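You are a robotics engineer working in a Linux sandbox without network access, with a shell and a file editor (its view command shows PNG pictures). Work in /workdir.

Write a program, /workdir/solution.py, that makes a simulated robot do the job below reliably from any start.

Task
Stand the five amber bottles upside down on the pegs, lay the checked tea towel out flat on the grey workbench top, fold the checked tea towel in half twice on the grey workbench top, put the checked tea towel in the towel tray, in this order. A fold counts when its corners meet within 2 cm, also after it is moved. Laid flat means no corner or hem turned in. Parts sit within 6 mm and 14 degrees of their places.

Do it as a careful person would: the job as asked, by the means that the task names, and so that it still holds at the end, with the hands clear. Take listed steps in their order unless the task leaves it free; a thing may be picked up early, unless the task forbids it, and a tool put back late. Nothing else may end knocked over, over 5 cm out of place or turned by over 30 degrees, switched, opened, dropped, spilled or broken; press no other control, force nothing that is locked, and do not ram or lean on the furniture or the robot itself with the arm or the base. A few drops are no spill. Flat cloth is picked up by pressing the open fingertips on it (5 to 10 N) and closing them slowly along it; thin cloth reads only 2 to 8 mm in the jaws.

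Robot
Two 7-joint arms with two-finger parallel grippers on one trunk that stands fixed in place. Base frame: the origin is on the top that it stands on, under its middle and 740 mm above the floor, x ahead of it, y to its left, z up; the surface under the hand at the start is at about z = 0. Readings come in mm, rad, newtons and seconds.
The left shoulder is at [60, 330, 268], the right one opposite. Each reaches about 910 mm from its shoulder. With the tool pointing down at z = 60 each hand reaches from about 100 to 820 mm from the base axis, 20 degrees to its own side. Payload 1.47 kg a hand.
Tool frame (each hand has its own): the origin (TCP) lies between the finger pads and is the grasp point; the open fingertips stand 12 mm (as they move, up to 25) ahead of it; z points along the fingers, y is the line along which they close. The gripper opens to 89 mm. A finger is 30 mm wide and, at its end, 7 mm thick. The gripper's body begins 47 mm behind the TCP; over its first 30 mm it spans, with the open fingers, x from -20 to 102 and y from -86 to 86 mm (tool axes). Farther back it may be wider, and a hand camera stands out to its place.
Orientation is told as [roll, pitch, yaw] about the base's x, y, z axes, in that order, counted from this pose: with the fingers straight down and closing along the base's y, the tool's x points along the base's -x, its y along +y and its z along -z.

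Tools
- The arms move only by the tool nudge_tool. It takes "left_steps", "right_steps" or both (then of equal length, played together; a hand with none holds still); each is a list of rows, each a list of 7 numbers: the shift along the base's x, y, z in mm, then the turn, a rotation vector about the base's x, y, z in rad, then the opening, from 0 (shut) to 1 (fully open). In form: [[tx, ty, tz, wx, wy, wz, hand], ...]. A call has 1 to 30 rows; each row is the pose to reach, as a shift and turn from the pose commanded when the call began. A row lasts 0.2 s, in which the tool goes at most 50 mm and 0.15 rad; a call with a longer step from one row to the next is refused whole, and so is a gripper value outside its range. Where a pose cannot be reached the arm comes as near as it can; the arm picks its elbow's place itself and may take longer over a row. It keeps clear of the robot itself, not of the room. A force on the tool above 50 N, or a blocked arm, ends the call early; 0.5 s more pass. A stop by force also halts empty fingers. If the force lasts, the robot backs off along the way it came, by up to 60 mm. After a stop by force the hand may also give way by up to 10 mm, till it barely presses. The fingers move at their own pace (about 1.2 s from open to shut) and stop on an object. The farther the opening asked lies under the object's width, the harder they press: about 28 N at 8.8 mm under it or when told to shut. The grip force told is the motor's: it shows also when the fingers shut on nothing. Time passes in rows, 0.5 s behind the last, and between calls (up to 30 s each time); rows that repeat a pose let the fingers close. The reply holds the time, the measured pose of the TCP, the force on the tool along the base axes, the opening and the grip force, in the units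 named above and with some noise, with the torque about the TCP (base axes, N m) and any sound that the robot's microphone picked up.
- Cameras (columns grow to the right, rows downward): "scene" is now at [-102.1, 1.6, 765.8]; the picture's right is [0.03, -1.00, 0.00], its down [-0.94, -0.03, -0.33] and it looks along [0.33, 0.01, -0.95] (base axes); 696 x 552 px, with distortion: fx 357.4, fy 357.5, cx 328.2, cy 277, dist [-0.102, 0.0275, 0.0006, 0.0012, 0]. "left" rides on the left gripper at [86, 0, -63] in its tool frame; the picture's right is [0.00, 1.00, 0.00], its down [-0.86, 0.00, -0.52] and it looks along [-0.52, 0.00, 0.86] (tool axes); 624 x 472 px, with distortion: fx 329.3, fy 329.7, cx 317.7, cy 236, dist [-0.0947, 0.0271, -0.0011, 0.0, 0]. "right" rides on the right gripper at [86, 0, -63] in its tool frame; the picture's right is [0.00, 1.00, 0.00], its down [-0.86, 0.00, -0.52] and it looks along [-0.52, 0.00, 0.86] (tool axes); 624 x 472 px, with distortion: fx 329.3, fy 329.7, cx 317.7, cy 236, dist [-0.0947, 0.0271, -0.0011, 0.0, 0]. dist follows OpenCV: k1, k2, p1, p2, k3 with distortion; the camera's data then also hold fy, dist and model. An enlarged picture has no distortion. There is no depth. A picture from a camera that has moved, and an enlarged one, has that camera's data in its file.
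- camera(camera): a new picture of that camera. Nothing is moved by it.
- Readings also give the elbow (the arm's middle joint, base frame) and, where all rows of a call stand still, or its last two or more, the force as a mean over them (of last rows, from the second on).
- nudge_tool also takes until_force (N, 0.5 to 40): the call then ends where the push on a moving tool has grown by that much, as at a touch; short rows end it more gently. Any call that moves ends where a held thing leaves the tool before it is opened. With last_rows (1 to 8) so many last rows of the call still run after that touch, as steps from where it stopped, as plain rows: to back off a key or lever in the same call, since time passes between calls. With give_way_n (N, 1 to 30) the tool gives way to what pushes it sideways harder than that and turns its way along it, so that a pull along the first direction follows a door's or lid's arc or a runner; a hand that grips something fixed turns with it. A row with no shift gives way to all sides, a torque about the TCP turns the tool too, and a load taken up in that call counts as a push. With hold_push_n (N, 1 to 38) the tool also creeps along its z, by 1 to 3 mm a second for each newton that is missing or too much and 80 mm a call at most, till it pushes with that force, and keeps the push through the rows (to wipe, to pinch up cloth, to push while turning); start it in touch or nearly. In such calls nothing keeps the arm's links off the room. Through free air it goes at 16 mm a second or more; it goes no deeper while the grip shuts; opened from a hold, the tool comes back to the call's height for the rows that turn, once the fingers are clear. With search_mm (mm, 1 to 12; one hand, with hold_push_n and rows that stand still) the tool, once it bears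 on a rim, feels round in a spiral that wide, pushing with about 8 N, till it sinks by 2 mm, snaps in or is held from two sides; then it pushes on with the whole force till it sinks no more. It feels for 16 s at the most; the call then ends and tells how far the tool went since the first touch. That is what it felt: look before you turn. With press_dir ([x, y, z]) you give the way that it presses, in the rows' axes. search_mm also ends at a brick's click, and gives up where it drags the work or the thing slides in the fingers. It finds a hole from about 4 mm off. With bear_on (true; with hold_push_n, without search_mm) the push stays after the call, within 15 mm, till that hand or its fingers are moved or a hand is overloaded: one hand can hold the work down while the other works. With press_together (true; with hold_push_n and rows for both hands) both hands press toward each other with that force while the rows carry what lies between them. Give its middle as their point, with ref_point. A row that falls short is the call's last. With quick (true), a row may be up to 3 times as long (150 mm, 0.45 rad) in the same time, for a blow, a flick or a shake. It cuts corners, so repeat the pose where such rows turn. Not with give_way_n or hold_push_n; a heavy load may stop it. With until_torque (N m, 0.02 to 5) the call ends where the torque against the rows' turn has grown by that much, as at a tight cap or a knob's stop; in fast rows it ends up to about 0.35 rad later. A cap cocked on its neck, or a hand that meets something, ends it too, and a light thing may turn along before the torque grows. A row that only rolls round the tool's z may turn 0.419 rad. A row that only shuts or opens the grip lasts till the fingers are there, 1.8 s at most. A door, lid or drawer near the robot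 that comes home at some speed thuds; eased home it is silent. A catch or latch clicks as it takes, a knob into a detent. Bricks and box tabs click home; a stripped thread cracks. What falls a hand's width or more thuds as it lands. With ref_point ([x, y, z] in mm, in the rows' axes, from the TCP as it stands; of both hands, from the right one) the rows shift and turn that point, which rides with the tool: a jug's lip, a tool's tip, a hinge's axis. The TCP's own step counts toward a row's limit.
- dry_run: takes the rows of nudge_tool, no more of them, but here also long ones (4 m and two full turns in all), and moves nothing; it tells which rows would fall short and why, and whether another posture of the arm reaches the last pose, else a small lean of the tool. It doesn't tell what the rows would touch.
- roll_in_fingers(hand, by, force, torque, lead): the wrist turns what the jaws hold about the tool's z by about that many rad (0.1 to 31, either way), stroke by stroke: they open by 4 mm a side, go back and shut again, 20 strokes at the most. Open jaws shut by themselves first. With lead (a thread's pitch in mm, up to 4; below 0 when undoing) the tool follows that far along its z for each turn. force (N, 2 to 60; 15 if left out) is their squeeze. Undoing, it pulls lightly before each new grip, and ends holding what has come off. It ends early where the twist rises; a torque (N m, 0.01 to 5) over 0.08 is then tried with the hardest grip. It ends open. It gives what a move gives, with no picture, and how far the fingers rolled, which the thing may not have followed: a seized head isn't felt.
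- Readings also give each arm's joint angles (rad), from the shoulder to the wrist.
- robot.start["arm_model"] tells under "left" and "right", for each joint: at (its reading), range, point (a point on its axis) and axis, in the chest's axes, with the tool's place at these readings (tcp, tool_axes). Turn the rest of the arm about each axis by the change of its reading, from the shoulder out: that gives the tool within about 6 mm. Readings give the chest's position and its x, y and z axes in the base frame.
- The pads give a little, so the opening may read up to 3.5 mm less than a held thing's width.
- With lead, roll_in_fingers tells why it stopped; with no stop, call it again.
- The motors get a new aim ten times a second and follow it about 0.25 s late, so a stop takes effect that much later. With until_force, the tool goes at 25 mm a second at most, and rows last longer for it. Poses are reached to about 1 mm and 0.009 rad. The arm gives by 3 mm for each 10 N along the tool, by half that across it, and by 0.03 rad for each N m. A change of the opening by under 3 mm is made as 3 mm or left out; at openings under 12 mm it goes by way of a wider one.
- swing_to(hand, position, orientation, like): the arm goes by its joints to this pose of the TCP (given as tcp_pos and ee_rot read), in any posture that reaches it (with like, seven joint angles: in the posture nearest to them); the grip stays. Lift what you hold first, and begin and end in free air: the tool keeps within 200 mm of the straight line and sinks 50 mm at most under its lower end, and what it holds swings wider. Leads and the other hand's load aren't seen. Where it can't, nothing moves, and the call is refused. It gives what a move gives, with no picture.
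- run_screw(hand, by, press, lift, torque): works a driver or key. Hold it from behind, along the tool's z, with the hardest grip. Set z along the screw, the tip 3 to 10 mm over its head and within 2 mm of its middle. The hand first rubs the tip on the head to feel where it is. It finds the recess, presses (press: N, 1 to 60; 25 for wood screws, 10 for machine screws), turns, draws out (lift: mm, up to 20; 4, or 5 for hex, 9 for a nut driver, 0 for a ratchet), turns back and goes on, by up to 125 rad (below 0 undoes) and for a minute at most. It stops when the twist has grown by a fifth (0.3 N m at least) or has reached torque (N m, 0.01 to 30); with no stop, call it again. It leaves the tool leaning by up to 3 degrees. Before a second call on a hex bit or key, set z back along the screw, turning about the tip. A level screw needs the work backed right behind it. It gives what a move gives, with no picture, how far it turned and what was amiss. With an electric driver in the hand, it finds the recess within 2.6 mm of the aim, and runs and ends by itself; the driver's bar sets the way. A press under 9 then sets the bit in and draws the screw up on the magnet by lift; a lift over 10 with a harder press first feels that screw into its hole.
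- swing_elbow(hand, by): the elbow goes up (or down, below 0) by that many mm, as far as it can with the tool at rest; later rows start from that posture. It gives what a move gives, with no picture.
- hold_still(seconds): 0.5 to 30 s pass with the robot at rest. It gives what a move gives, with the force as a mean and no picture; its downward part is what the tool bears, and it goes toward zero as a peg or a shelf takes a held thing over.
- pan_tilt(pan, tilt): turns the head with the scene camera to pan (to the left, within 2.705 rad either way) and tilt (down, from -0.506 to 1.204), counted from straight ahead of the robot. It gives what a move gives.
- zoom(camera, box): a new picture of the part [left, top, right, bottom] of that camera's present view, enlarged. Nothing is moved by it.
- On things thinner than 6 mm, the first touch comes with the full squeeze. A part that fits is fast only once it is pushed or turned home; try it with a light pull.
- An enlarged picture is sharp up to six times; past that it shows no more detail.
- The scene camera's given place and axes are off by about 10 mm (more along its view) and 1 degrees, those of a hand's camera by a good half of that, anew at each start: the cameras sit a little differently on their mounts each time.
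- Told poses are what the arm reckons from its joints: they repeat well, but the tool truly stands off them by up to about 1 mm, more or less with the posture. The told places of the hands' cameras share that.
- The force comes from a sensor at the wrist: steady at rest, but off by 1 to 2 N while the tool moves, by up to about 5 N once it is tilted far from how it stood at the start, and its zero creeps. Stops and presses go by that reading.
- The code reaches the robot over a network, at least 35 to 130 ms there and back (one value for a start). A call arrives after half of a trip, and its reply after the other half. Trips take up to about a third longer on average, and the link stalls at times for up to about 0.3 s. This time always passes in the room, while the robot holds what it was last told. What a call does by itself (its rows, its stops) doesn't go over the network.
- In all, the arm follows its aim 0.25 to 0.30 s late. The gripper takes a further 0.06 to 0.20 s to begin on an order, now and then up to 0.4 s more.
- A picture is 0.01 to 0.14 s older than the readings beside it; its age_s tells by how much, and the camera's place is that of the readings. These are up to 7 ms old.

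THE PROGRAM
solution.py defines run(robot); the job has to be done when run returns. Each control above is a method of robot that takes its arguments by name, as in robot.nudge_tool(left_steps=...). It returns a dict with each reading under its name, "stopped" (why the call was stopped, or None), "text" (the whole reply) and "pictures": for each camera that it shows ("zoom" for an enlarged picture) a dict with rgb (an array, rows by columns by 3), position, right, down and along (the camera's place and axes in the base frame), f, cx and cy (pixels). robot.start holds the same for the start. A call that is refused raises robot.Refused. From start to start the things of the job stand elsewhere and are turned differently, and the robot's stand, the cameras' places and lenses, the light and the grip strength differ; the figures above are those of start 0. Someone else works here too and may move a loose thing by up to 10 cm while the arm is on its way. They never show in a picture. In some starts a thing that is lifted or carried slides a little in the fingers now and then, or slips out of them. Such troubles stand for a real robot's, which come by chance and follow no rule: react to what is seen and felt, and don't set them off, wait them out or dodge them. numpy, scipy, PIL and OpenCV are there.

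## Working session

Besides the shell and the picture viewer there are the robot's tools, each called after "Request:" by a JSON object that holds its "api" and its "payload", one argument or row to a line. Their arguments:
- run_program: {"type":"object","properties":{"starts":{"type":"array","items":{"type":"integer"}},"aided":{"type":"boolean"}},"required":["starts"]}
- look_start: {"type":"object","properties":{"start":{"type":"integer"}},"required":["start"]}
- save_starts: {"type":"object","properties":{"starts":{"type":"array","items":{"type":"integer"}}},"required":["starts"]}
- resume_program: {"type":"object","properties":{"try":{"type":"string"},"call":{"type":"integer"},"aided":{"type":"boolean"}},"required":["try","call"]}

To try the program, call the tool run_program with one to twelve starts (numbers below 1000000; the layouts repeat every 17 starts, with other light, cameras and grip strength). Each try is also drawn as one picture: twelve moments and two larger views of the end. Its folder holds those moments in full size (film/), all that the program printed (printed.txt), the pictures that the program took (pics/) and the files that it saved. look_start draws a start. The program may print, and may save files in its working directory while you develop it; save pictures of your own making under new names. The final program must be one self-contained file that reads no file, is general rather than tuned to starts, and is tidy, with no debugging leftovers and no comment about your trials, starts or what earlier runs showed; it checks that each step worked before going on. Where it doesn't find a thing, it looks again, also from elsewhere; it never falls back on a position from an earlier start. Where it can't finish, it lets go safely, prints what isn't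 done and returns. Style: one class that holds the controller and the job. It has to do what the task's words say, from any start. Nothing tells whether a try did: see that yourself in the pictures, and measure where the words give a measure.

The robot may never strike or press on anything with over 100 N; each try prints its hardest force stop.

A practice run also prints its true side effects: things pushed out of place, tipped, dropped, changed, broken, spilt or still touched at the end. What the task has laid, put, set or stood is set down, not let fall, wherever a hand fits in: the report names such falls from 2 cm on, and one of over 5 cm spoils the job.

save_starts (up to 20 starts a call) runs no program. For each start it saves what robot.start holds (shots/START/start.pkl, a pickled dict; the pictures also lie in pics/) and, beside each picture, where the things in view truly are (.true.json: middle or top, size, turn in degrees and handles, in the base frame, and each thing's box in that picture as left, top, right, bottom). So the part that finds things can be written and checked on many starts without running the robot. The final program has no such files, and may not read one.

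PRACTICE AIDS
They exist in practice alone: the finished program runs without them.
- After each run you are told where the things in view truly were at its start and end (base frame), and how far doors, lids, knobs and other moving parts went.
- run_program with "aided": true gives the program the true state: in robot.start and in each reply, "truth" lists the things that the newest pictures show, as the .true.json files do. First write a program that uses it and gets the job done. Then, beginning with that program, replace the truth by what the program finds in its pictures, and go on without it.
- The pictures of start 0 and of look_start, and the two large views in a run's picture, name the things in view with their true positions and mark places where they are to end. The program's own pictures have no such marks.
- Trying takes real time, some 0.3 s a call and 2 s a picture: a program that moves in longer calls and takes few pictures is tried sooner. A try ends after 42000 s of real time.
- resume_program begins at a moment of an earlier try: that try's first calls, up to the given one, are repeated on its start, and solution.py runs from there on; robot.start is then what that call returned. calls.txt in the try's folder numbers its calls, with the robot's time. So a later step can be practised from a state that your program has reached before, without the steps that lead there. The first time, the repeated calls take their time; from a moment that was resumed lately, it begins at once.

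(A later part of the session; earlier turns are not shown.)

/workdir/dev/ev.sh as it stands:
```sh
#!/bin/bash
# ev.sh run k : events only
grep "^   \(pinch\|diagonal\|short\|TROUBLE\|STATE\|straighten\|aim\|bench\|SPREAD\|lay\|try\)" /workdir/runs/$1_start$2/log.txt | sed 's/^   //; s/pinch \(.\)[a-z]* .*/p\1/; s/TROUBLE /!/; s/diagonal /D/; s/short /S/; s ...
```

Request:
{"api": "run_program", "payload": {
  "starts": [68,69,70,71,72,73,74,75,76,77,82,83],
  "aided": true
}}

```text
start 68: the program ran to its end; ended at 359 s after 206 calls; force stops 0; side effects: none; picture: runs/030_start68/film.png
truly, at the start (base frame, mm): draining rack middle [277.0, -320.0, 52.0], turned -101.0 degrees; amber bottle middle [452.0, -396.0, 27.0], turned 91.0 degrees; amber bottle middle [451.0, -341.0, 27.0], turned 91.0 degrees; amber bottle middle [450.0, -289.0, 27.0], turned 91.0 degrees; amber bottle middle [449.0, -237.0, 27.0], turned 91.0 degrees; amber bottle middle [448.0, -188.0, 27.0], turned 91.0 degrees; checked tea towel middle [263.0, 110.0, 23.0], its own corners [[270.0, -31.0, 1.0], [325.0, 90.0, 2.0], [213.0, 196.0, 16.0], [191.0, 89.0, 1.0]], 26% lying open; grey workbench top top [123.0, 28.0, 0.0], turned 90.0 degrees; towel tray top [328.0, 337.0, 4.0], turned 106.0 degrees; rinsing board middle [376.0, -292.0, 8.0], turned 91.0 degrees; towel tray middle [328.0, 337.0, 13.0], turned 106.0 degrees
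truly, at the end (base frame, mm): draining rack middle [277.0, -320.0, 52.0], turned -101.0 degrees; amber bottle middle [452.0, -396.0, 27.0], turned 91.0 degrees; amber bottle middle [451.0, -341.0, 27.0], turned 91.0 degrees; amber bottle middle [450.0, -289.0, 27.0], turned 91.0 degrees; amber bottle middle [449.0, -237.0, 27.0], turned 91.0 degrees; amber bottle middle [448.0, -188.0, 27.0], turned 91.0 degrees; checked tea towel middle [387.0, 346.0, 8.0], its own corners [[495.0, 265.0, 6.0], [496.0, 274.0, 6.0], [497.0, 273.0, 10.0], [491.0, 267.0, 15.0]], 26% lying open; grey workbench top top [123.0, 28.0, 0.0], turned 90.0 degrees; towel tray top [330.0, 336.0, 4.0], turned 106.0 degrees; rinsing board middle [376.0, -292.0, 8.0], turned 91.0 degrees; towel tray middle [330.0, 336.0, 13.0], turned 106.0 degrees

start 69: the program ran to its end; ended at 397 s after 211 calls; force stops 0; side effects: none; picture: runs/030_start69/film.png
truly, at the start (base frame, mm): draining rack middle [242.0, -357.0, 49.0], turned -90.0 degrees; amber bottle middle [464.0, -487.0, 27.0], turned 91.0 degrees; amber bottle middle [462.0, -432.0, 27.0], turned 91.0 degrees; amber bottle middle [461.0, -380.0, 27.0], turned 91.0 degrees; amber bottle middle [460.0, -328.0, 27.0], turned 91.0 degrees; amber bottle middle [459.0, -279.0, 27.0], turned 91.0 degrees; checked tea towel middle [263.0, 8.0, 21.0], its own corners [[270.0, -131.0, 1.0], [324.0, -11.0, 2.0], [210.0, 95.0, 1.0], [187.0, -40.0, 6.0]], 25% lying open; grey workbench top top [123.0, -72.0, 0.0], turned 90.0 degrees; towel tray top [302.0, 237.0, 4.0], turned 82.0 degrees; rinsing board middle [387.0, -383.0, 8.0], turned 91.0 degrees; towel tray middle [302.0, 237.0, 13.0], turned 82.0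 degrees; painted t-shirt middle [160.0, -656.0, 32.0], its own corners (two of the hem, then the upper outer ends) [[239.0, -652.0, 1.0], [167.0, -660.0, 1.0], [111.0, -558.0, 1.0], [215.0, -733.0, 1.0]], the middle of its top edge [76.0, -634.0, 5.0], 21% lying open
truly, at the end (base frame, mm): draining rack middle [242.0, -357.0, 49.0], turned -90.0 degrees; amber bottle middle [464.0, -487.0, 27.0], turned 91.0 degrees; amber bottle middle [462.0, -432.0, 27.0], turned 91.0 degrees; amber bottle middle [461.0, -380.0, 27.0], turned 91.0 degrees; amber bottle middle [460.0, -328.0, 27.0], turned 91.0 degrees; amber bottle middle [459.0, -279.0, 27.0], turned 91.0 degrees; checked tea towel middle [360.0, 224.0, 7.0], its own corners [[418.0, 105.0, 5.0], [418.0, 104.0, 7.0], [421.0, 105.0, 8.0], [409.0, 109.0, 24.0]], 26% lying open; grey workbench top top [123.0, -72.0, 0.0], turned 90.0 degrees; towel tray top [301.0, 235.0, 4.0], turned 82.0 degrees; rinsing board middle [387.0, -383.0, 8.0], turned 91.0 degrees; towel tray middle [301.0, 235.0, 13.0], turned 82.0 degrees

start 70: the program ran to its end; ended at 433 s after 234 calls; force stops 0; side effects: none; picture: runs/030_start70/film.png
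truly, at the start (base frame, mm): draining rack middle [308.0, -229.0, 52.0], turned -98.0 degrees; amber bottle middle [415.0, -406.0, 27.0], turned 82.0 degrees; amber bottle middle [423.0, -351.0, 27.0], turned 82.0 degrees; amber bottle middle [431.0, -300.0, 27.0], turned 82.0 degrees; amber bottle middle [438.0, -248.0, 27.0], turned 82.0 degrees; amber bottle middle [445.0, -200.0, 27.0], turned 82.0 degrees; checked tea towel middle [261.0, 110.0, 19.0], its own corners [[270.0, -32.0, 1.0], [325.0, 89.0, 2.0], [211.0, 198.0, 1.0], [190.0, 63.0, 1.0]], 27% lying open; grey workbench top top [123.0, 28.0, 0.0], turned 90.0 degrees; towel tray top [348.0, 373.0, 4.0], turned 94.0 degrees; rinsing board middle [357.0, -290.0, 8.0], turned 82.0 degrees; towel tray middle [348.0, 373.0, 13.0], turned 94.0 degrees
truly, at the end (base frame, mm): draining rack middle [308.0, -229.0, 52.0], turned -98.0 degrees; amber bottle middle [415.0, -406.0, 27.0], turned 82.0 degrees; amber bottle middle [423.0, -351.0, 27.0], turned 82.0 degrees; amber bottle middle [431.0, -300.0, 27.0], turned 82.0 degrees; amber bottle middle [438.0, -248.0, 27.0], turned 82.0 degrees; amber bottle middle [445.0, -200.0, 27.0], turned 82.0 degrees; checked tea towel middle [390.0, 351.0, 13.0], its own corners [[470.0, 257.0, 6.0], [470.0, 266.0, 5.0], [474.0, 266.0, 15.0], [474.0, 261.0, 15.0]], 25% lying open; grey workbench top top [123.0, 28.0, 0.0], turned 90.0 degrees; towel tray top [344.0, 373.0, 4.0], turned 90.0 degrees; towel tray middle [344.0, 373.0, 13.0], turned 90.0 degrees; rinsing board middle [357.0, -290.0, 8.0], turned 82.0 degrees

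start 71: the program ran to its end; ended at 507 s after 221 calls; force stops 0; side effects: tea towel is still touched; picture: runs/030_start71/film.png
truly, at the start (base frame, mm): draining rack middle [264.0, -240.0, 52.0], turned 164.0 degrees; amber bottle middle [453.0, -377.0, 27.0], turned 87.0 degrees; amber bottle middle [456.0, -322.0, 27.0], turned 87.0 degrees; amber bottle middle [459.0, -270.0, 27.0], turned 87.0 degrees; amber bottle middle [462.0, -218.0, 27.0], turned 87.0 degrees; amber bottle middle [465.0, -169.0, 27.0], turned 87.0 degrees; checked tea towel middle [261.0, 110.0, 19.0], its own corners [[270.0, -32.0, 1.0], [325.0, 89.0, 2.0], [210.0, 199.0, 1.0], [190.0, 66.0, 1.0]], 27% lying open; grey workbench top top [123.0, 28.0, 0.0], turned 90.0 degrees; towel tray top [324.0, 399.0, 4.0], turned 91.0 degrees; rinsing board middle [385.0, -267.0, 8.0], turned 87.0 degrees; towel tray middle [324.0, 399.0, 13.0], turned 91.0 degrees
truly, at the end (base frame, mm): draining rack middle [264.0, -240.0, 52.0], turned 164.0 degrees; amber bottle middle [453.0, -377.0, 27.0], turned 87.0 degrees; amber bottle middle [456.0, -322.0, 27.0], turned 87.0 degrees; amber bottle middle [459.0, -270.0, 27.0], turned 87.0 degrees; amber bottle middle [462.0, -218.0, 27.0], turned 87.0 degrees; amber bottle middle [465.0, -169.0, 27.0], turned 87.0 degrees; checked tea towel middle [257.0, 212.0, 432.0], its own corners [[275.0, 194.0, 432.0], [276.0, 214.0, 195.0], [181.0, 170.0, 327.0], [241.0, 196.0, 544.0]], 7% lying open; grey workbench top top [123.0, 28.0, 0.0], turned 90.0 degrees; towel tray top [325.0, 419.0, 4.0], turned 90.0 degrees; towel tray middle [325.0, 419.0, 13.0], turned 90.0 degrees
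trying again, as the towel slipped out
trying again, as no trailing corner was caught
le "solution.py", line 1198, in park
    self.swing(hand, pose)
    ~~~~~~~~~~^^^^^^^^^^^^
  File "solution.py", line 670, in swing
    self.call("swing_to", **goal)
    ~~~~~~~~~^^^^^^^^^^^^^^^^^^^^
  File "solution.py", line 1781, in _dev_call
    if t - BEGAN > 60 * MINUTES: raise TimeoutError('dev limit')
                                 ^^^^^^^^^^^^^^^^^^^^^^^^^^^^^^^
TimeoutError: dev limit

start 72: the program ran to its end; ended at 378 s after 200 calls; force stops 0; side effects: none; picture: runs/030_start72/film.png
truly, at the start (base frame, mm): draining rack middle [242.0, -185.0, 52.0], turned -79.0 degrees; amber bottle middle [372.0, -376.0, 27.0], turned 81.0 degrees; amber bottle middle [381.0, -322.0, 27.0], turned 81.0 degrees; amber bottle middle [389.0, -270.0, 27.0], turned 81.0 degrees; amber bottle middle [398.0, -219.0, 27.0], turned 81.0 degrees; amber bottle middle [405.0, -171.0, 27.0], turned 81.0 degrees; checked tea towel middle [261.0, 110.0, 19.0], its own corners [[270.0, -32.0, 1.0], [325.0, 89.0, 2.0], [211.0, 198.0, 1.0], [188.0, 65.0, 2.0]], 27% lying open; grey workbench top top [123.0, 28.0, 0.0], turned 90.0 degrees; towel tray top [313.0, 382.0, 4.0], turned 101.0 degrees; rinsing board middle [316.0, -260.0, 8.0], turned 81.0 degrees; towel tray middle [313.0, 382.0, 13.0], turned 101.0 degrees
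truly, at the end (base frame, mm): draining rack middle [242.0, -185.0, 52.0], turned -79.0 degrees; amber bottle middle [372.0, -376.0, 27.0], turned 81.0 degrees; amber bottle middle [381.0, -322.0, 27.0], turned 81.0 degrees; amber bottle middle [389.0, -270.0, 27.0], turned 81.0 degrees; amber bottle middle [398.0, -219.0, 27.0], turned 81.0 degrees; amber bottle middle [405.0, -171.0, 27.0], turned 81.0 degrees; checked tea towel middle [371.0, 381.0, 7.0], its own corners [[447.0, 271.0, 6.0], [445.0, 267.0, 5.0], [437.0, 270.0, 18.0], [451.0, 277.0, 13.0]], 27% lying open; grey workbench top top [123.0, 28.0, 0.0], turned 90.0 degrees; towel tray top [313.0, 383.0, 4.0], turned 90.0 degrees; towel tray middle [313.0, 383.0, 13.0], turned 90.0 degrees; rinsing board middle [316.0, -260.0, 8.0], turned 81.0 degrees

start 73: the program ran to its end; ended at 369 s after 198 calls; force stops 0; side effects: none; picture: runs/030_start73/film.png
truly, at the start (base frame, mm): draining rack middle [228.0, -278.0, 52.0], turned 76.0 degrees; amber bottle middle [409.0, -381.0, 27.0], turned 88.0 degrees; amber bottle middle [411.0, -326.0, 27.0], turned 88.0 degrees; amber bottle middle [413.0, -274.0, 27.0], turned 88.0 degrees; amber bottle middle [414.0, -222.0, 27.0], turned 88.0 degrees; amber bottle middle [416.0, -173.0, 27.0], turned 88.0 degrees; checked tea towel middle [261.0, 110.0, 19.0], its own corners [[270.0, -32.0, 1.0], [325.0, 89.0, 2.0], [210.0, 199.0, 1.0], [190.0, 66.0, 1.0]], 27% lying open; grey workbench top top [123.0, 28.0, 0.0], turned 90.0 degrees; towel tray top [348.0, 367.0, 4.0], turned 87.0 degrees; rinsing board middle [339.0, -273.0, 8.0], turned 88.0 degrees; towel tray middle [348.0, 367.0, 13.0], turned 87.0 degrees
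truly, at the end (base frame, mm): draining rack middle [228.0, -278.0, 52.0], turned 76.0 degrees; amber bottle middle [409.0, -381.0, 27.0], turned 88.0 degrees; amber bottle middle [411.0, -326.0, 27.0], turned 88.0 degrees; amber bottle middle [413.0, -274.0, 27.0], turned 88.0 degrees; amber bottle middle [414.0, -222.0, 27.0], turned 88.0 degrees; amber bottle middle [416.0, -173.0, 27.0], turned 88.0 degrees; checked tea towel middle [410.0, 362.0, 8.0], its own corners [[477.0, 248.0, 12.0], [481.0, 252.0, 13.0], [484.0, 252.0, 9.0], [480.0, 247.0, 6.0]], 26% lying open; grey workbench top top [123.0, 28.0, 0.0], turned 90.0 degrees; towel tray top [349.0, 368.0, 4.0], turned 87.0 degrees; towel tray middle [349.0, 368.0, 13.0], turned 87.0 degrees; rinsing board middle [339.0, -273.0, 8.0], turned 88.0 degrees

start 74: the program ran to its end; ended at 515 s after 209 calls; force stops 0; side effects: towel tray was pushed out of place; tea towel is still touched; picture: runs/030_start74/film.png
truly, at the start (base frame, mm): draining rack middle [248.0, -208.0, 52.0], turned 81.0 degrees; amber bottle middle [425.0, -388.0, 27.0], turned 88.0 degrees; amber bottle middle [427.0, -333.0, 27.0], turned 88.0 degrees; amber bottle middle [429.0, -281.0, 27.0], turned 88.0 degrees; amber bottle middle [431.0, -229.0, 27.0], turned 88.0 degrees; amber bottle middle [433.0, -180.0, 27.0], turned 88.0 degrees; checked tea towel middle [265.0, 106.0, 23.0], its own corners [[269.0, -32.0, 1.0], [325.0, 91.0, 2.0], [207.0, 201.0, 16.0], [185.0, 74.0, 1.0]], 22% lying open; grey workbench top top [123.0, 28.0, 0.0], turned 90.0 degrees; towel tray top [311.0, 337.0, 4.0], turned 99.0 degrees; towel tray middle [311.0, 337.0, 13.0], turned 99.0 degrees; rinsing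 board middle [355.0, -279.0, 8.0], turned 88.0 degrees
truly, at the end (base frame, mm): draining rack middle [248.0, -208.0, 52.0], turned 81.0 degrees; amber bottle middle [425.0, -388.0, 27.0], turned 88.0 degrees; amber bottle middle [427.0, -333.0, 27.0], turned 88.0 degrees; amber bottle middle [429.0, -281.0, 27.0], turned 88.0 degrees; amber bottle middle [431.0, -229.0, 27.0], turned 88.0 degrees; amber bottle middle [433.0, -180.0, 27.0], turned 88.0 degrees; checked tea towel middle [414.0, 156.0, 293.0], its own corners [[388.0, 291.0, 348.0], [400.0, 10.0, 346.0], [402.0, 136.0, 250.0], [419.0, 277.0, 363.0]], 30% lying open; grey workbench top top [123.0, 28.0, 0.0], turned 90.0 degrees; towel tray top [311.0, 468.0, 4.0], turned 90.0 degrees; towel tray middle [311.0, 468.0, 13.0], turned 90.0 degrees
le "solution.py", line 1198, in park
    self.swing(hand, pose)
    ~~~~~~~~~~^^^^^^^^^^^^
  File "solution.py", line 670, in swing
    self.call("swing_to", **goal)
    ~~~~~~~~~^^^^^^^^^^^^^^^^^^^^
  File "solution.py", line 1781, in _dev_call
    if t - BEGAN > 60 * MINUTES: raise TimeoutError('dev limit')
                                 ^^^^^^^^^^^^^^^^^^^^^^^^^^^^^^^
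TimeoutError: dev limit

start 75: the program ran to its end; ended at 508 s after 273 calls; force stops 0; side effects: none; picture: runs/030_start75/film.png
truly, at the start (base frame, mm): draining rack middle [299.0, -253.0, 52.0], turned 112.0 degrees; amber bottle middle [445.0, -392.0, 27.0], turned 96.0 degrees; amber bottle middle [440.0, -337.0, 27.0], turned 96.0 degrees; amber bottle middle [435.0, -285.0, 27.0], turned 96.0 degrees; amber bottle middle [430.0, -233.0, 27.0], turned 96.0 degrees; amber bottle middle [425.0, -185.0, 27.0], turned 96.0 degrees; checked tea towel middle [261.0, 110.0, 19.0], its own corners [[270.0, -32.0, 1.0], [325.0, 89.0, 2.0], [210.0, 199.0, 1.0], [190.0, 66.0, 1.0]], 27% lying open; grey workbench top top [123.0, 28.0, 0.0], turned 90.0 degrees; towel tray top [360.0, 373.0, 4.0], turned 87.0 degrees; rinsing board middle [361.0, -294.0, 8.0], turned 96.0 degrees; towel tray middle [360.0, 373.0, 13.0], turned 87.0 degrees
truly, at the end (base frame, mm): draining rack middle [299.0, -253.0, 52.0], turned 112.0 degrees; amber bottle middle [445.0, -392.0, 27.0], turned 96.0 degrees; amber bottle middle [440.0, -337.0, 27.0], turned 96.0 degrees; amber bottle middle [435.0, -285.0, 27.0], turned 96.0 degrees; amber bottle middle [430.0, -233.0, 27.0], turned 96.0 degrees; amber bottle middle [425.0, -185.0, 27.0], turned 96.0 degrees; checked tea towel middle [421.0, 367.0, 7.0], its own corners [[487.0, 252.0, 9.0], [496.0, 255.0, 10.0], [495.0, 257.0, 8.0], [491.0, 253.0, 6.0]], 26% lying open; grey workbench top top [123.0, 28.0, 0.0], turned 90.0 degrees; towel tray top [360.0, 374.0, 4.0], turned 86.0 degrees; towel tray middle [360.0, 374.0, 13.0], turned 86.0 degrees; rinsing board middle [361.0, -294.0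, 8.0], turned 96.0 degrees

start 76: the program ran to its end; ended at 399 s after 212 calls; force stops 0; side effects: none; picture: runs/030_start76/film.png
truly, at the start (base frame, mm): draining rack middle [240.0, -384.0, 50.0], turned -96.0 degrees; amber bottle middle [453.0, -493.0, 27.0], turned 91.0 degrees; amber bottle middle [452.0, -438.0, 27.0], turned 91.0 degrees; amber bottle middle [451.0, -386.0, 27.0], turned 91.0 degrees; amber bottle middle [450.0, -334.0, 27.0], turned 91.0 degrees; amber bottle middle [449.0, -285.0, 27.0], turned 91.0 degrees; checked tea towel middle [261.0, 10.0, 19.0], its own corners [[270.0, -132.0, 1.0], [325.0, -11.0, 2.0], [210.0, 99.0, 1.0], [189.0, -33.0, 1.0]], 27% lying open; grey workbench top top [123.0, -72.0, 0.0], turned 90.0 degrees; towel tray top [307.0, 286.0, 4.0], turned 85.0 degrees; rinsing board middle [377.0, -389.0, 8.0], turned 91.0 degrees; painted t-shirt middle [160.0, -656.0, 32.0], its own corners (two of the hem, then the upper outer ends) [[239.0, -652.0, 1.0], [167.0, -660.0, 1.0], [111.0, -558.0, 1.0], [215.0, -733.0, 1.0]], the middle of its top edge [76.0, -634.0, 5.0], 21% lying open
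truly, at the end (base frame, mm): draining rack middle [240.0, -384.0, 50.0], turned -96.0 degrees; amber bottle middle [453.0, -493.0, 27.0], turned 91.0 degrees; amber bottle middle [452.0, -438.0, 27.0], turned 91.0 degrees; amber bottle middle [451.0, -386.0, 27.0], turned 91.0 degrees; amber bottle middle [450.0, -334.0, 27.0], turned 91.0 degrees; amber bottle middle [449.0, -285.0, 27.0], turned 91.0 degrees; checked tea towel middle [366.0, 292.0, 8.0], its own corners [[445.0, 181.0, 6.0], [446.0, 188.0, 8.0], [446.0, 184.0, 11.0], [434.0, 183.0, 17.0]], 25% lying open; grey workbench top top [123.0, -72.0, 0.0], turned 90.0 degrees; towel tray top [307.0, 294.0, 4.0], turned 90.0 degrees; rinsing board middle [377.0, -389.0, 8.0], turned 91.0 degrees; towel tray middle [307.0, 294.0, 13.0], turned 90.0 degrees

start 77: the program ran to its end; ended at 512 s after 255 calls; force stops 0; side effects: none; picture: runs/030_start77/film.png
truly, at the start (base frame, mm): draining rack middle [281.0, -339.0, 52.0], turned 104.0 degrees; amber bottle middle [456.0, -404.0, 27.0], turned 94.0 degrees; amber bottle middle [452.0, -349.0, 27.0], turned 94.0 degrees; amber bottle middle [448.0, -297.0, 27.0], turned 94.0 degrees; amber bottle middle [444.0, -245.0, 27.0], turned 94.0 degrees; amber bottle middle [441.0, -196.0, 27.0], turned 94.0 degrees; checked tea towel middle [261.0, 110.0, 19.0], its own corners [[270.0, -32.0, 1.0], [325.0, 89.0, 2.0], [210.0, 199.0, 1.0], [190.0, 66.0, 1.0]], 27% lying open; grey workbench top top [123.0, 28.0, 0.0], turned 90.0 degrees; towel tray top [347.0, 418.0, 4.0], turned 92.0 degrees; rinsing board middle [374.0, -304.0, 8.0], turned 94.0 degrees; towel tray middle [347.0, 418.0, 13.0], turned 92.0 degrees
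truly, at the end (base frame, mm): draining rack middle [281.0, -339.0, 52.0], turned 104.0 degrees; amber bottle middle [456.0, -404.0, 27.0], turned 94.0 degrees; amber bottle middle [452.0, -349.0, 27.0], turned 94.0 degrees; amber bottle middle [448.0, -297.0, 27.0], turned 94.0 degrees; amber bottle middle [444.0, -245.0, 27.0], turned 94.0 degrees; amber bottle middle [441.0, -196.0, 27.0], turned 94.0 degrees; checked tea towel middle [409.0, 415.0, 8.0], its own corners [[493.0, 317.0, 13.0], [489.0, 308.0, 5.0], [482.0, 305.0, 11.0], [489.0, 309.0, 13.0]], 26% lying open; grey workbench top top [123.0, 28.0, 0.0], turned 90.0 degrees; towel tray top [347.0, 418.0, 4.0], turned 92.0 degrees; towel tray middle [347.0, 418.0, 13.0], turned 92.0 degrees
solution.py", line 1782, in _dev_call
    r = _call(self, name, **kw)
  File "solution.py", line 537, in call
    reply = getattr(self.robot, name)(**arguments)
           ~~~~~~~~~~~~^^
Refused: it found no way there; nothing moved

start 82: the program ran to its end; ended at 582 s after 279 calls; force stops 0; side effects: tea towel is still touched; picture: runs/030_start82/film.png
truly, at the start (base frame, mm): draining rack middle [292.0, -387.0, 52.0], turned -103.0 degrees; amber bottle middle [437.0, -468.0, 27.0], turned 90.0 degrees; amber bottle middle [437.0, -413.0, 27.0], turned 90.0 degrees; amber bottle middle [437.0, -361.0, 27.0], turned 90.0 degrees; amber bottle middle [437.0, -309.0, 27.0], turned 90.0 degrees; amber bottle middle [437.0, -260.0, 27.0], turned 90.0 degrees; checked tea towel middle [261.0, 10.0, 19.0], its own corners [[270.0, -132.0, 1.0], [325.0, -11.0, 2.0], [210.0, 99.0, 1.0], [189.0, -34.0, 1.0]], 27% lying open; grey workbench top top [123.0, -72.0, 0.0], turned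 90.0 degrees; towel tray top [318.0, 278.0, 4.0], turned 94.0 degrees; rinsing board middle [363.0, -362.0, 8.0], turned 90.0 degrees; towel tray middle [318.0, 278.0, 13.0], turned 94.0 degrees
truly, at the end (base frame, mm): draining rack middle [292.0, -387.0, 52.0], turned -103.0 degrees; amber bottle middle [437.0, -468.0, 27.0], turned 90.0 degrees; amber bottle middle [437.0, -413.0, 27.0], turned 90.0 degrees; amber bottle middle [437.0, -361.0, 27.0], turned 90.0 degrees; amber bottle middle [437.0, -309.0, 27.0], turned 90.0 degrees; amber bottle middle [437.0, -260.0, 27.0], turned 90.0 degrees; checked tea towel middle [479.0, -35.0, 10.0], its own corners [[535.0, -150.0, 33.0], [536.0, -143.0, 36.0], [538.0, -141.0, 42.0], [534.0, -150.0, 37.0]], 23% lying open; grey workbench top top [123.0, -72.0, 0.0], turned 90.0 degrees; towel tray top [317.0, 278.0, 4.0], turned 93.0 degrees; rinsing board middle [363.0, -362.0, 8.0], turned 90.0 degrees; towel tray middle [317.0, 278.0, 13.0], turned 93.0 degrees
trying again, as the towel slipped out
^^^^^^^^^^^^^^^^
  File "solution.py", line 563, in rows
    stopped = self.call("nudge_tool", **steps, **(options or {}))["stopped"]
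              ~~~~~~~~~^^^^^^^^^^^^^^^^^^^^^^^^^^^^^^^^^^^^^^^^^^
  File "solution.py", line 1781, in _dev_call
    if t - BEGAN > 60 * MINUTES: raise TimeoutError('dev limit')
                                 ^^^^^^^^^^^^^^^^^^^^^^^^^^^^^^^
TimeoutError: dev limit

start 83: the program ran to its end; ended at 461 s after 235 calls; force stops 0; side effects: none; picture: runs/030_start83/film.png
truly, at the start (base frame, mm): draining rack middle [237.0, -182.0, 52.0], turned 78.0 degrees; amber bottle middle [440.0, -367.0, 27.0], turned 100.0 degrees; amber bottle middle [431.0, -313.0, 27.0], turned 100.0 degrees; amber bottle middle [422.0, -261.0, 27.0], turned 100.0 degrees; amber bottle middle [414.0, -210.0, 27.0], turned 100.0 degrees; amber bottle middle [405.0, -162.0, 27.0], turned 100.0 degrees; checked tea towel middle [261.0, 110.0, 19.0], its own corners [[270.0, -32.0, 1.0], [325.0, 89.0, 2.0], [210.0, 199.0, 1.0], [190.0, 66.0, 1.0]], 27% lying open; grey workbench top top [123.0, 28.0, 0.0], turned 90.0 degrees; towel tray top [361.0, 438.0, 4.0], turned 88.0 degrees; rinsing board middle [350.0, -275.0, 8.0], turned 100.0 degrees; towel tray middle [361.0, 438.0, 13.0], turned 88.0 degrees
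truly, at the end (base frame, mm): draining rack middle [237.0, -182.0, 52.0], turned 78.0 degrees; amber bottle middle [440.0, -367.0, 27.0], turned 100.0 degrees; amber bottle middle [431.0, -313.0, 27.0], turned 100.0 degrees; amber bottle middle [422.0, -261.0, 27.0], turned 100.0 degrees; amber bottle middle [414.0, -210.0, 27.0], turned 100.0 degrees; amber bottle middle [405.0, -162.0, 27.0], turned 100.0 degrees; checked tea towel middle [419.0, 436.0, 8.0], its own corners [[487.0, 316.0, 5.0], [488.0, 325.0, 6.0], [492.0, 327.0, 8.0], [478.0, 319.0, 16.0]], 26% lying open; grey workbench top top [123.0, 28.0, 0.0], turned 90.0 degrees; towel tray top [361.0, 438.0, 4.0], turned 88.0 degrees; towel tray middle [361.0, 438.0, 13.0], turned 88.0 degrees; rinsing board middle [350.0, -275.0, 8.0], turned 100.0 degrees
```

```bash
cd /workdir; cp -r src dev/src_030; for k in 68 69 70 71 72 73 74 75 76 77 82 83; do echo -n "$k: "; dev/ev.sh 030 $k 64; done; for k in 68 69 70 72 73 75 76 77 82 83; do echo -n "$k spreads: "; grep -B3 "STATE [2-6]" runs/030_start$k/log.txt | grep -o "spread [0-9.]*$\|STATE [0-9]" | tr '\n' ' '; echo; done
```

```text
68: bench 536.6 -144.0 38 pr pl D418 lay [(0.4, 'left', 247)] pr S257 =1 =2 aim [258.0, 259.0] [18.14, 16.55] -7 =3 =4 aim [336.0, 333.0] [13.17, 14.15] 2 =5 =6 
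69: bench 536.6 -221.0 -39 pr pr pl D505 lay [(0.6, 'left', 228)] pr S223 =1 =2 aim [261.98, 265.0] [14.92, 17.72] -12 =3 =4 aim [336.0, 333.0] [14.47, 13.48] 3 =5 =6 
70: bench 532.6 -89.31 104 pr pr pl D484 lay [(0.7, 'left', 245)] pr S256 =1 =1 =2 aim [264.06, 266.02] [14.86, 16.18] -7 =3 =4 aim [334.17, 326.0] [14.17, 10.32] 4 =5 =6 
71: bench 536.6 -115.0 67 pr pl D401 lay [(1.3, 'left', 210)] pr D483 lay [(1.2, 'left', 221), (1.5, 'right', 195)] pr !the towel slipped out =0 pr !no trailing corner was caught =0 pr pl D425 lay [] pr D432 lay [(2.7, 'left', 178), (1.4, 'right', 294), (2.4, 'right', 167 pl S299 =0 pr pl D387 lay [(1.7, 'right', 246)] pl S231 =0 pr 
72: bench 535.6 -44.63 111 pr pl D424 lay [] pr D497 lay [(0.6, 'left', 250)] pr S259 =2 aim [258.94, 257.0] [15.18, 14.13] 9 =3 =4 aim [334.79, 329.03] [14.26, 13.06] 3 =5 =6 
73: bench 537.6 -128.0 54 pr pl D370 lay [(0.6, 'left', 237)] pr S217 =1 =2 aim [259.0, 259.0] [15.51, 15.15] 3 =3 =4 aim [331.03, 330.48] [12.97, 14.55] 3 =5 =6 
74: bench 536.6 -68.04 111 pr pl D348 pr D454 lay [(1.2, 'left', 198), (2.0, 'right', 189)] pr S176 =0 pr pl D504 lay [] pr D473 lay [] pl D453 lay [] pr D455 lay [] pl D468 lay [(2.9, 'left', 201)] pr S191 =0 pr pl 
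75: bench 537.6 -113.42 68 pr pl D380 lay [(0.8, 'left', 209)] pr D489 lay [(0.3, 'left', 247)] pr S222 =1 =1 =1 =2 aim [265.0, 264.0] [16.04, 16.68] 9 =3 =4 aim [336.6, 331.0] [13.64, 12.62] 10 =5 =6 
76: bench 537.6 -240.0 -58 pr pl D400 lay [(0.4, 'left', 235)] pr D504 lay [(0.7, 'left', 242)] pr S250 =1 =2 aim [260.07, 261.02] [15.47, 16.43] -1 =3 =4 aim [338.0, 333.95] [13.29, 15.44] 8 =5 =6 
77: bench 537.6 -149.0 33 pr pl D410 lay [(1.7, 'left', 195)] pr D468 lay [(1.1, 'left', 212)] pr S236 =0 pr pl D448 lay [(0.8, 'left', 237), (2.4, 'right', 190)] pr D476 lay [(2.0, 'left', 229)] pr S219 =1 =2 aim [257.32, 262.86] [11.07, 12.4] 0 =3 =4 aim [337.05, 334.0] [13.53, 14.59] 11 =5 
82: bench 536.6 -215.0 -33 pr pl D390 lay [] pr D405 lay [] pl D389 lay [] pr D448 lay [(1.4, 'right', 208)] pl !the towel slipped out =0 pr pl D372 lay [(0.5, 'left', 215)] pr S189 =1 =2 aim [258.39, 257.16] [24.06, 14.61] -0 =3 =4 aim [335.22, 330.0] [13.05, 14.65] 4 =5 
83: bench 537.6 -41.49 111 pr pl D390 lay [(0.8, 'left', 213)] pr D463 lay [] pl D475 lay [(1.5, 'left', 195)] pr S250 =1 =2 aim [263.04, 258.29] [31.68, 11.86] 1 =3 =4 aim [337.14, 332.0] [14.19, 15.65] 9 =5 =6 
68 spreads: spread 553.7 STATE 2 spread 316.0 STATE 3 spread 315.0 STATE 4 spread 12.4 STATE 5 spread 12.4 STATE 6 
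69 spreads: spread 551.1 STATE 2 spread 314.2 STATE 3 spread 315.0 STATE 4 spread 24.1 STATE 5 spread 21.4 STATE 6 
70 spreads: spread 553.5 STATE 2 spread 313.0 STATE 3 spread 315.0 STATE 4 spread 14.4 STATE 5 spread 13.3 STATE 6 
72 spreads: spread 546.4 STATE 2 spread 315.1 STATE 3 spread 314.0 STATE 4 spread 16.0 STATE 5 spread 16.4 STATE 6 
73 spreads: spread 557.1 STATE 2 spread 321.1 STATE 3 spread 321.2 STATE 4 spread 8.8 STATE 5 spread 8.7 STATE 6 
75 spreads: spread 557.4 STATE 2 spread 318.3 STATE 3 spread 318.1 STATE 4 spread 8.5 STATE 5 spread 9.5 STATE 6 
76 spreads: spread 552.5 STATE 2 spread 316.1 STATE 3 spread 316.1 STATE 4 spread 15.4 STATE 5 spread 15.8 STATE 6 
77 spreads: spread 554.5 STATE 2 spread 315.8 STATE 3 spread 316.8 STATE 4 spread 17.3 STATE 5 
82 spreads: spread 552.6 STATE 2 spread 316.1 STATE 3 spread 316.0 STATE 4 spread 15.1 STATE 5 
83 spreads: spread 556.2 STATE 2 spread 316.3 STATE 3 spread 317.1 STATE 4 spread 18.0 STATE 5 spread 18.0 STATE 6 
```

```bash
cd /workdir && python3 dev/pins2.py 030 2>&1 | cut -c1-220; cat dev/lays.py | head -30; python3 dev/lays.py 030 71 74 82
```

```text
030 lay#69 74:49   l w54 c2 along   2 lat  19 z  1 off 210 D454 adj   8 other 202 | X w46 c2 al 1 lat 36 S 176
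030 lay#55 73:46   l w54 c2 along   4 lat  27 z  1 off 248 D370 adj   9 other  77 | X w46 c2 al 0 lat 35 S 217
030 lay#195 71:174  r w70 c3 along  25 lat  21 z  1 off  44 D387 adj 155 other 183 | X w46 c2 al 2 lat 40 S 231
030 lay#154 71:145  r w54 c3 along  14 lat  19 z  1 off  28 D432 adj 182 other 193 | X w46 c2 al 1 lat 35 S 299
030 lay#87 83:78   l w54 c2 along  20 lat  13 z  1 off  23 D475 adj 208 other 236 | X w46 c1 al 0 lat 36 S 250
030 lay#173 74:164  l w54 c2 along  27 lat   5 z  1 off   4 D468 adj 217 other 142 | X w46 c1 al 6 lat 39 S 191
030 lay#61 77:36   l w54 c2 along  25 lat  13 z  1 off  19 D468 adj 225 other 225 | X w46 c1 al 0 lat 37 S 236
030 lay#142 82:133  l w54 c2 along  29 lat   9 z  8 off   9 D372 adj 228 other  70 | X w46 c1 al 0 lat 36 S 189
030 lay#63 69:54   l w54 c2 along  27 lat   1 z  3 off   3 D505 adj 237 other 223 | X w46 c1 al 0 lat 36 S 223
030 lay#119 77:92   l w54 c3 along  15 lat   4 z  1 off  11 D476 adj 240 other 183 | X w46 c0 al 3 lat 39 S 219
030 lay#73 76:46   l w54 c2 along  27 lat   2 z  1 off   2 D504 adj 253 other 201 | X w46 c1 al 0 lat 36 S 250
030 lay#63 70:54   l w54 c2 along  23 lat   1 z  1 off   5 D484 adj 255 other 213 | X w46 c1 al 0 lat 35 S 256
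030 lay#71 75:46   l w54 c1 along  33 lat   9 z  6 off  13 D489 adj 257 other 196 | X w46 c2 al 0 lat 36 S 222
030 lay#59 68:50   l w54 c2 along  27 lat   0 z  1 off  13 D418 adj 257 other 105 | X w46 c1 al 0 lat 37 S 257
030 lay#71 72:46   l w54 c2 along  26 lat   0 z  1 off   3 D497 adj 261 other 161 | X w46 c1 al 0 lat 36 S 259
"""lays.py run starts: flap tips in each lay, the holders' distance to true corners, and what came of it"""
exec(open('/workdir/dev/fl.py').read().split('\nif __name__')[0])
run=sys.argv[1]
for k in map(int,sys.argv[2:]):
    T=shots(run,k); g=grey_of(run,k); e,y=lane(run,k); L=open(f'/workdir/runs/{run}_start{k}/log.txt').read().split('\n')
    for i,l in enumerate(L):
        if not l.startswith('   lay'): continue
        n=int([x for x in L[:i] if x.startswith('#')][-1].split()[0][1:]); t=[t for t in T if t['n']==n][0]
        D=[x for x in L[:i] if x.startswith('   diagonal')][-1].split()[1]
        nxt=[]
        for x in L[i+1:]:
            if x.startswith('   diagonal'): break
            if x.startswith(('   pinch','   short','   STATE','   TROUBLE')): nxt.append(x.split()[0][0]+x.split()[1][:3])
            if x.startswith('   STATE'): break
        j=mkjob(k); v=mk(j,t); tw=towel_view(plan_view(v),g,e); c=truth(t); out=[]
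        for h in HANDS:
            f=j.fingertips(h); tips=flap_tips(tw,f[:2]); b=min(tips,key=lambda t:t[0]) if tips else None
            out.append('%s off%3d %s'%(h[0],norm(c-f).min(),'d%.1f len%3d y%4d'%(b[0],norm(b[1]-f[:2]),b[1][1]-y) if b else '                 '))
        print(k,n,'D'+D[:3],*out,*nxt)
71 55 D401 l off  1 d1.1 len209 y 131 r off 28                   prig
71 71 D483 l off  1 d0.7 len220 y 140 r off 15 d1.4 len195 y -77 prig Tthe S0
71 138 D425 l off  6                   r off 21                   prig
71 154 D432 l off  6 d2.4 len177 y 106 r off 28 d1.3 len295 y 106 plef s299 S0
71 195 D387 l off  5 d3.8 len167 y  83 r off 44 d1.6 len247 y  83 plef s231 S0
74 69 D454 l off  8 d1.3 len197 y 137 r off 22 d1.9 len189 y -54 prig s176 S0
74 109 D504 l off  2                   r off 27                   prig
74 125 D473 l off  2                   r off 23                   plef
74 141 D453 l off  6 d5.2 len174 y 191 r off 22                   prig
74 157 D455 l off  6                   r off 18                   plef
74 173 D468 l off  4 d2.9 len199 y 161 r off 19                   prig s191 S0
82 55 D390 l off  2                   r off 90                   prig
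82 71 D405 l off  2                   r off 82                   plef
82 87 D389 l off 38 d6.5 len215 y  18 r off 77                   prig
82 103 D448 l off 56                   r off 10 d1.5 len206 y-103 plef Tthe S0
82 142 D372 l off  9 d0.4 len215 y 105 r off 70                   prig s189 S1
```

View /tmp/a.png

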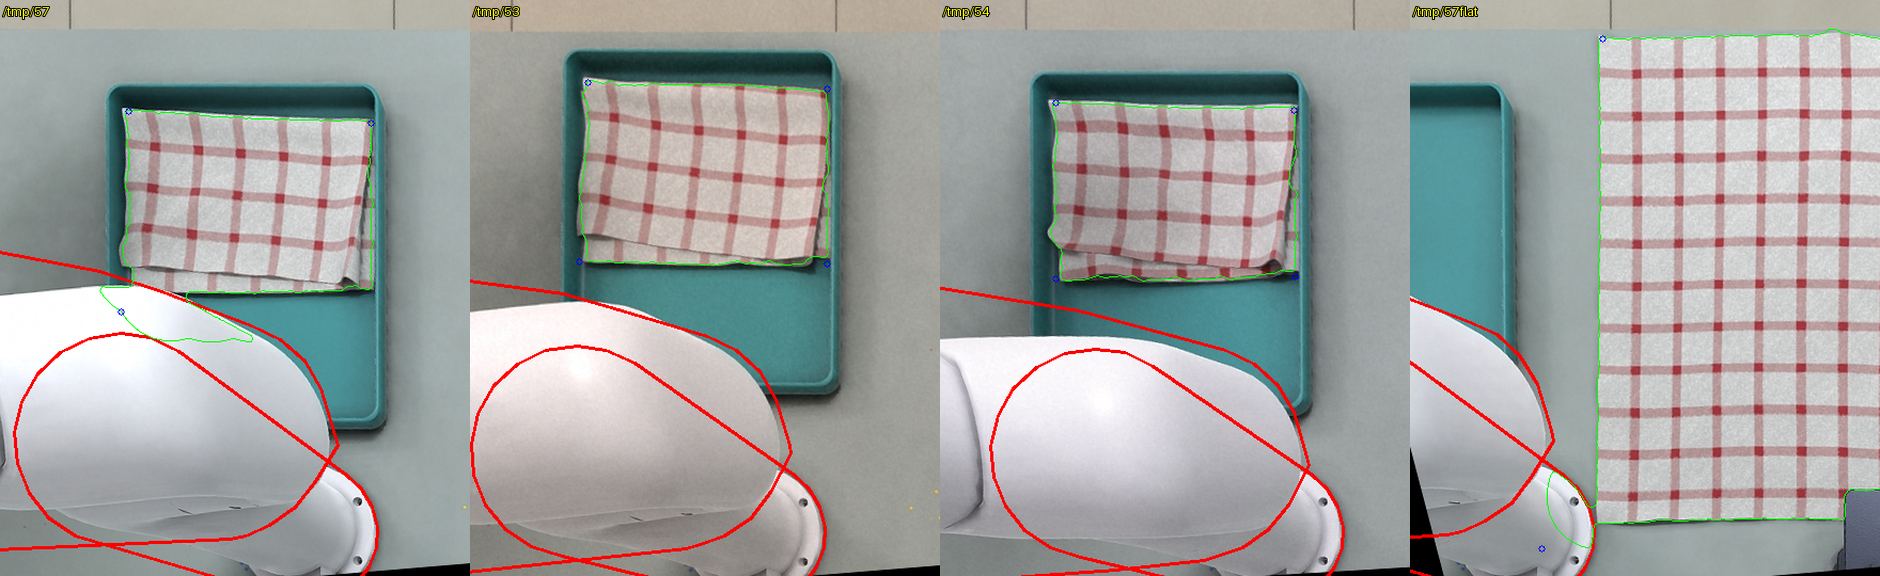

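```bash
cd /workdir && python3 dev/fl.py 030 5 c 71:55,71,138,154,195 74:69,109,125,141,157 82:55,71,87,103,142
```

```text
(no output)
```

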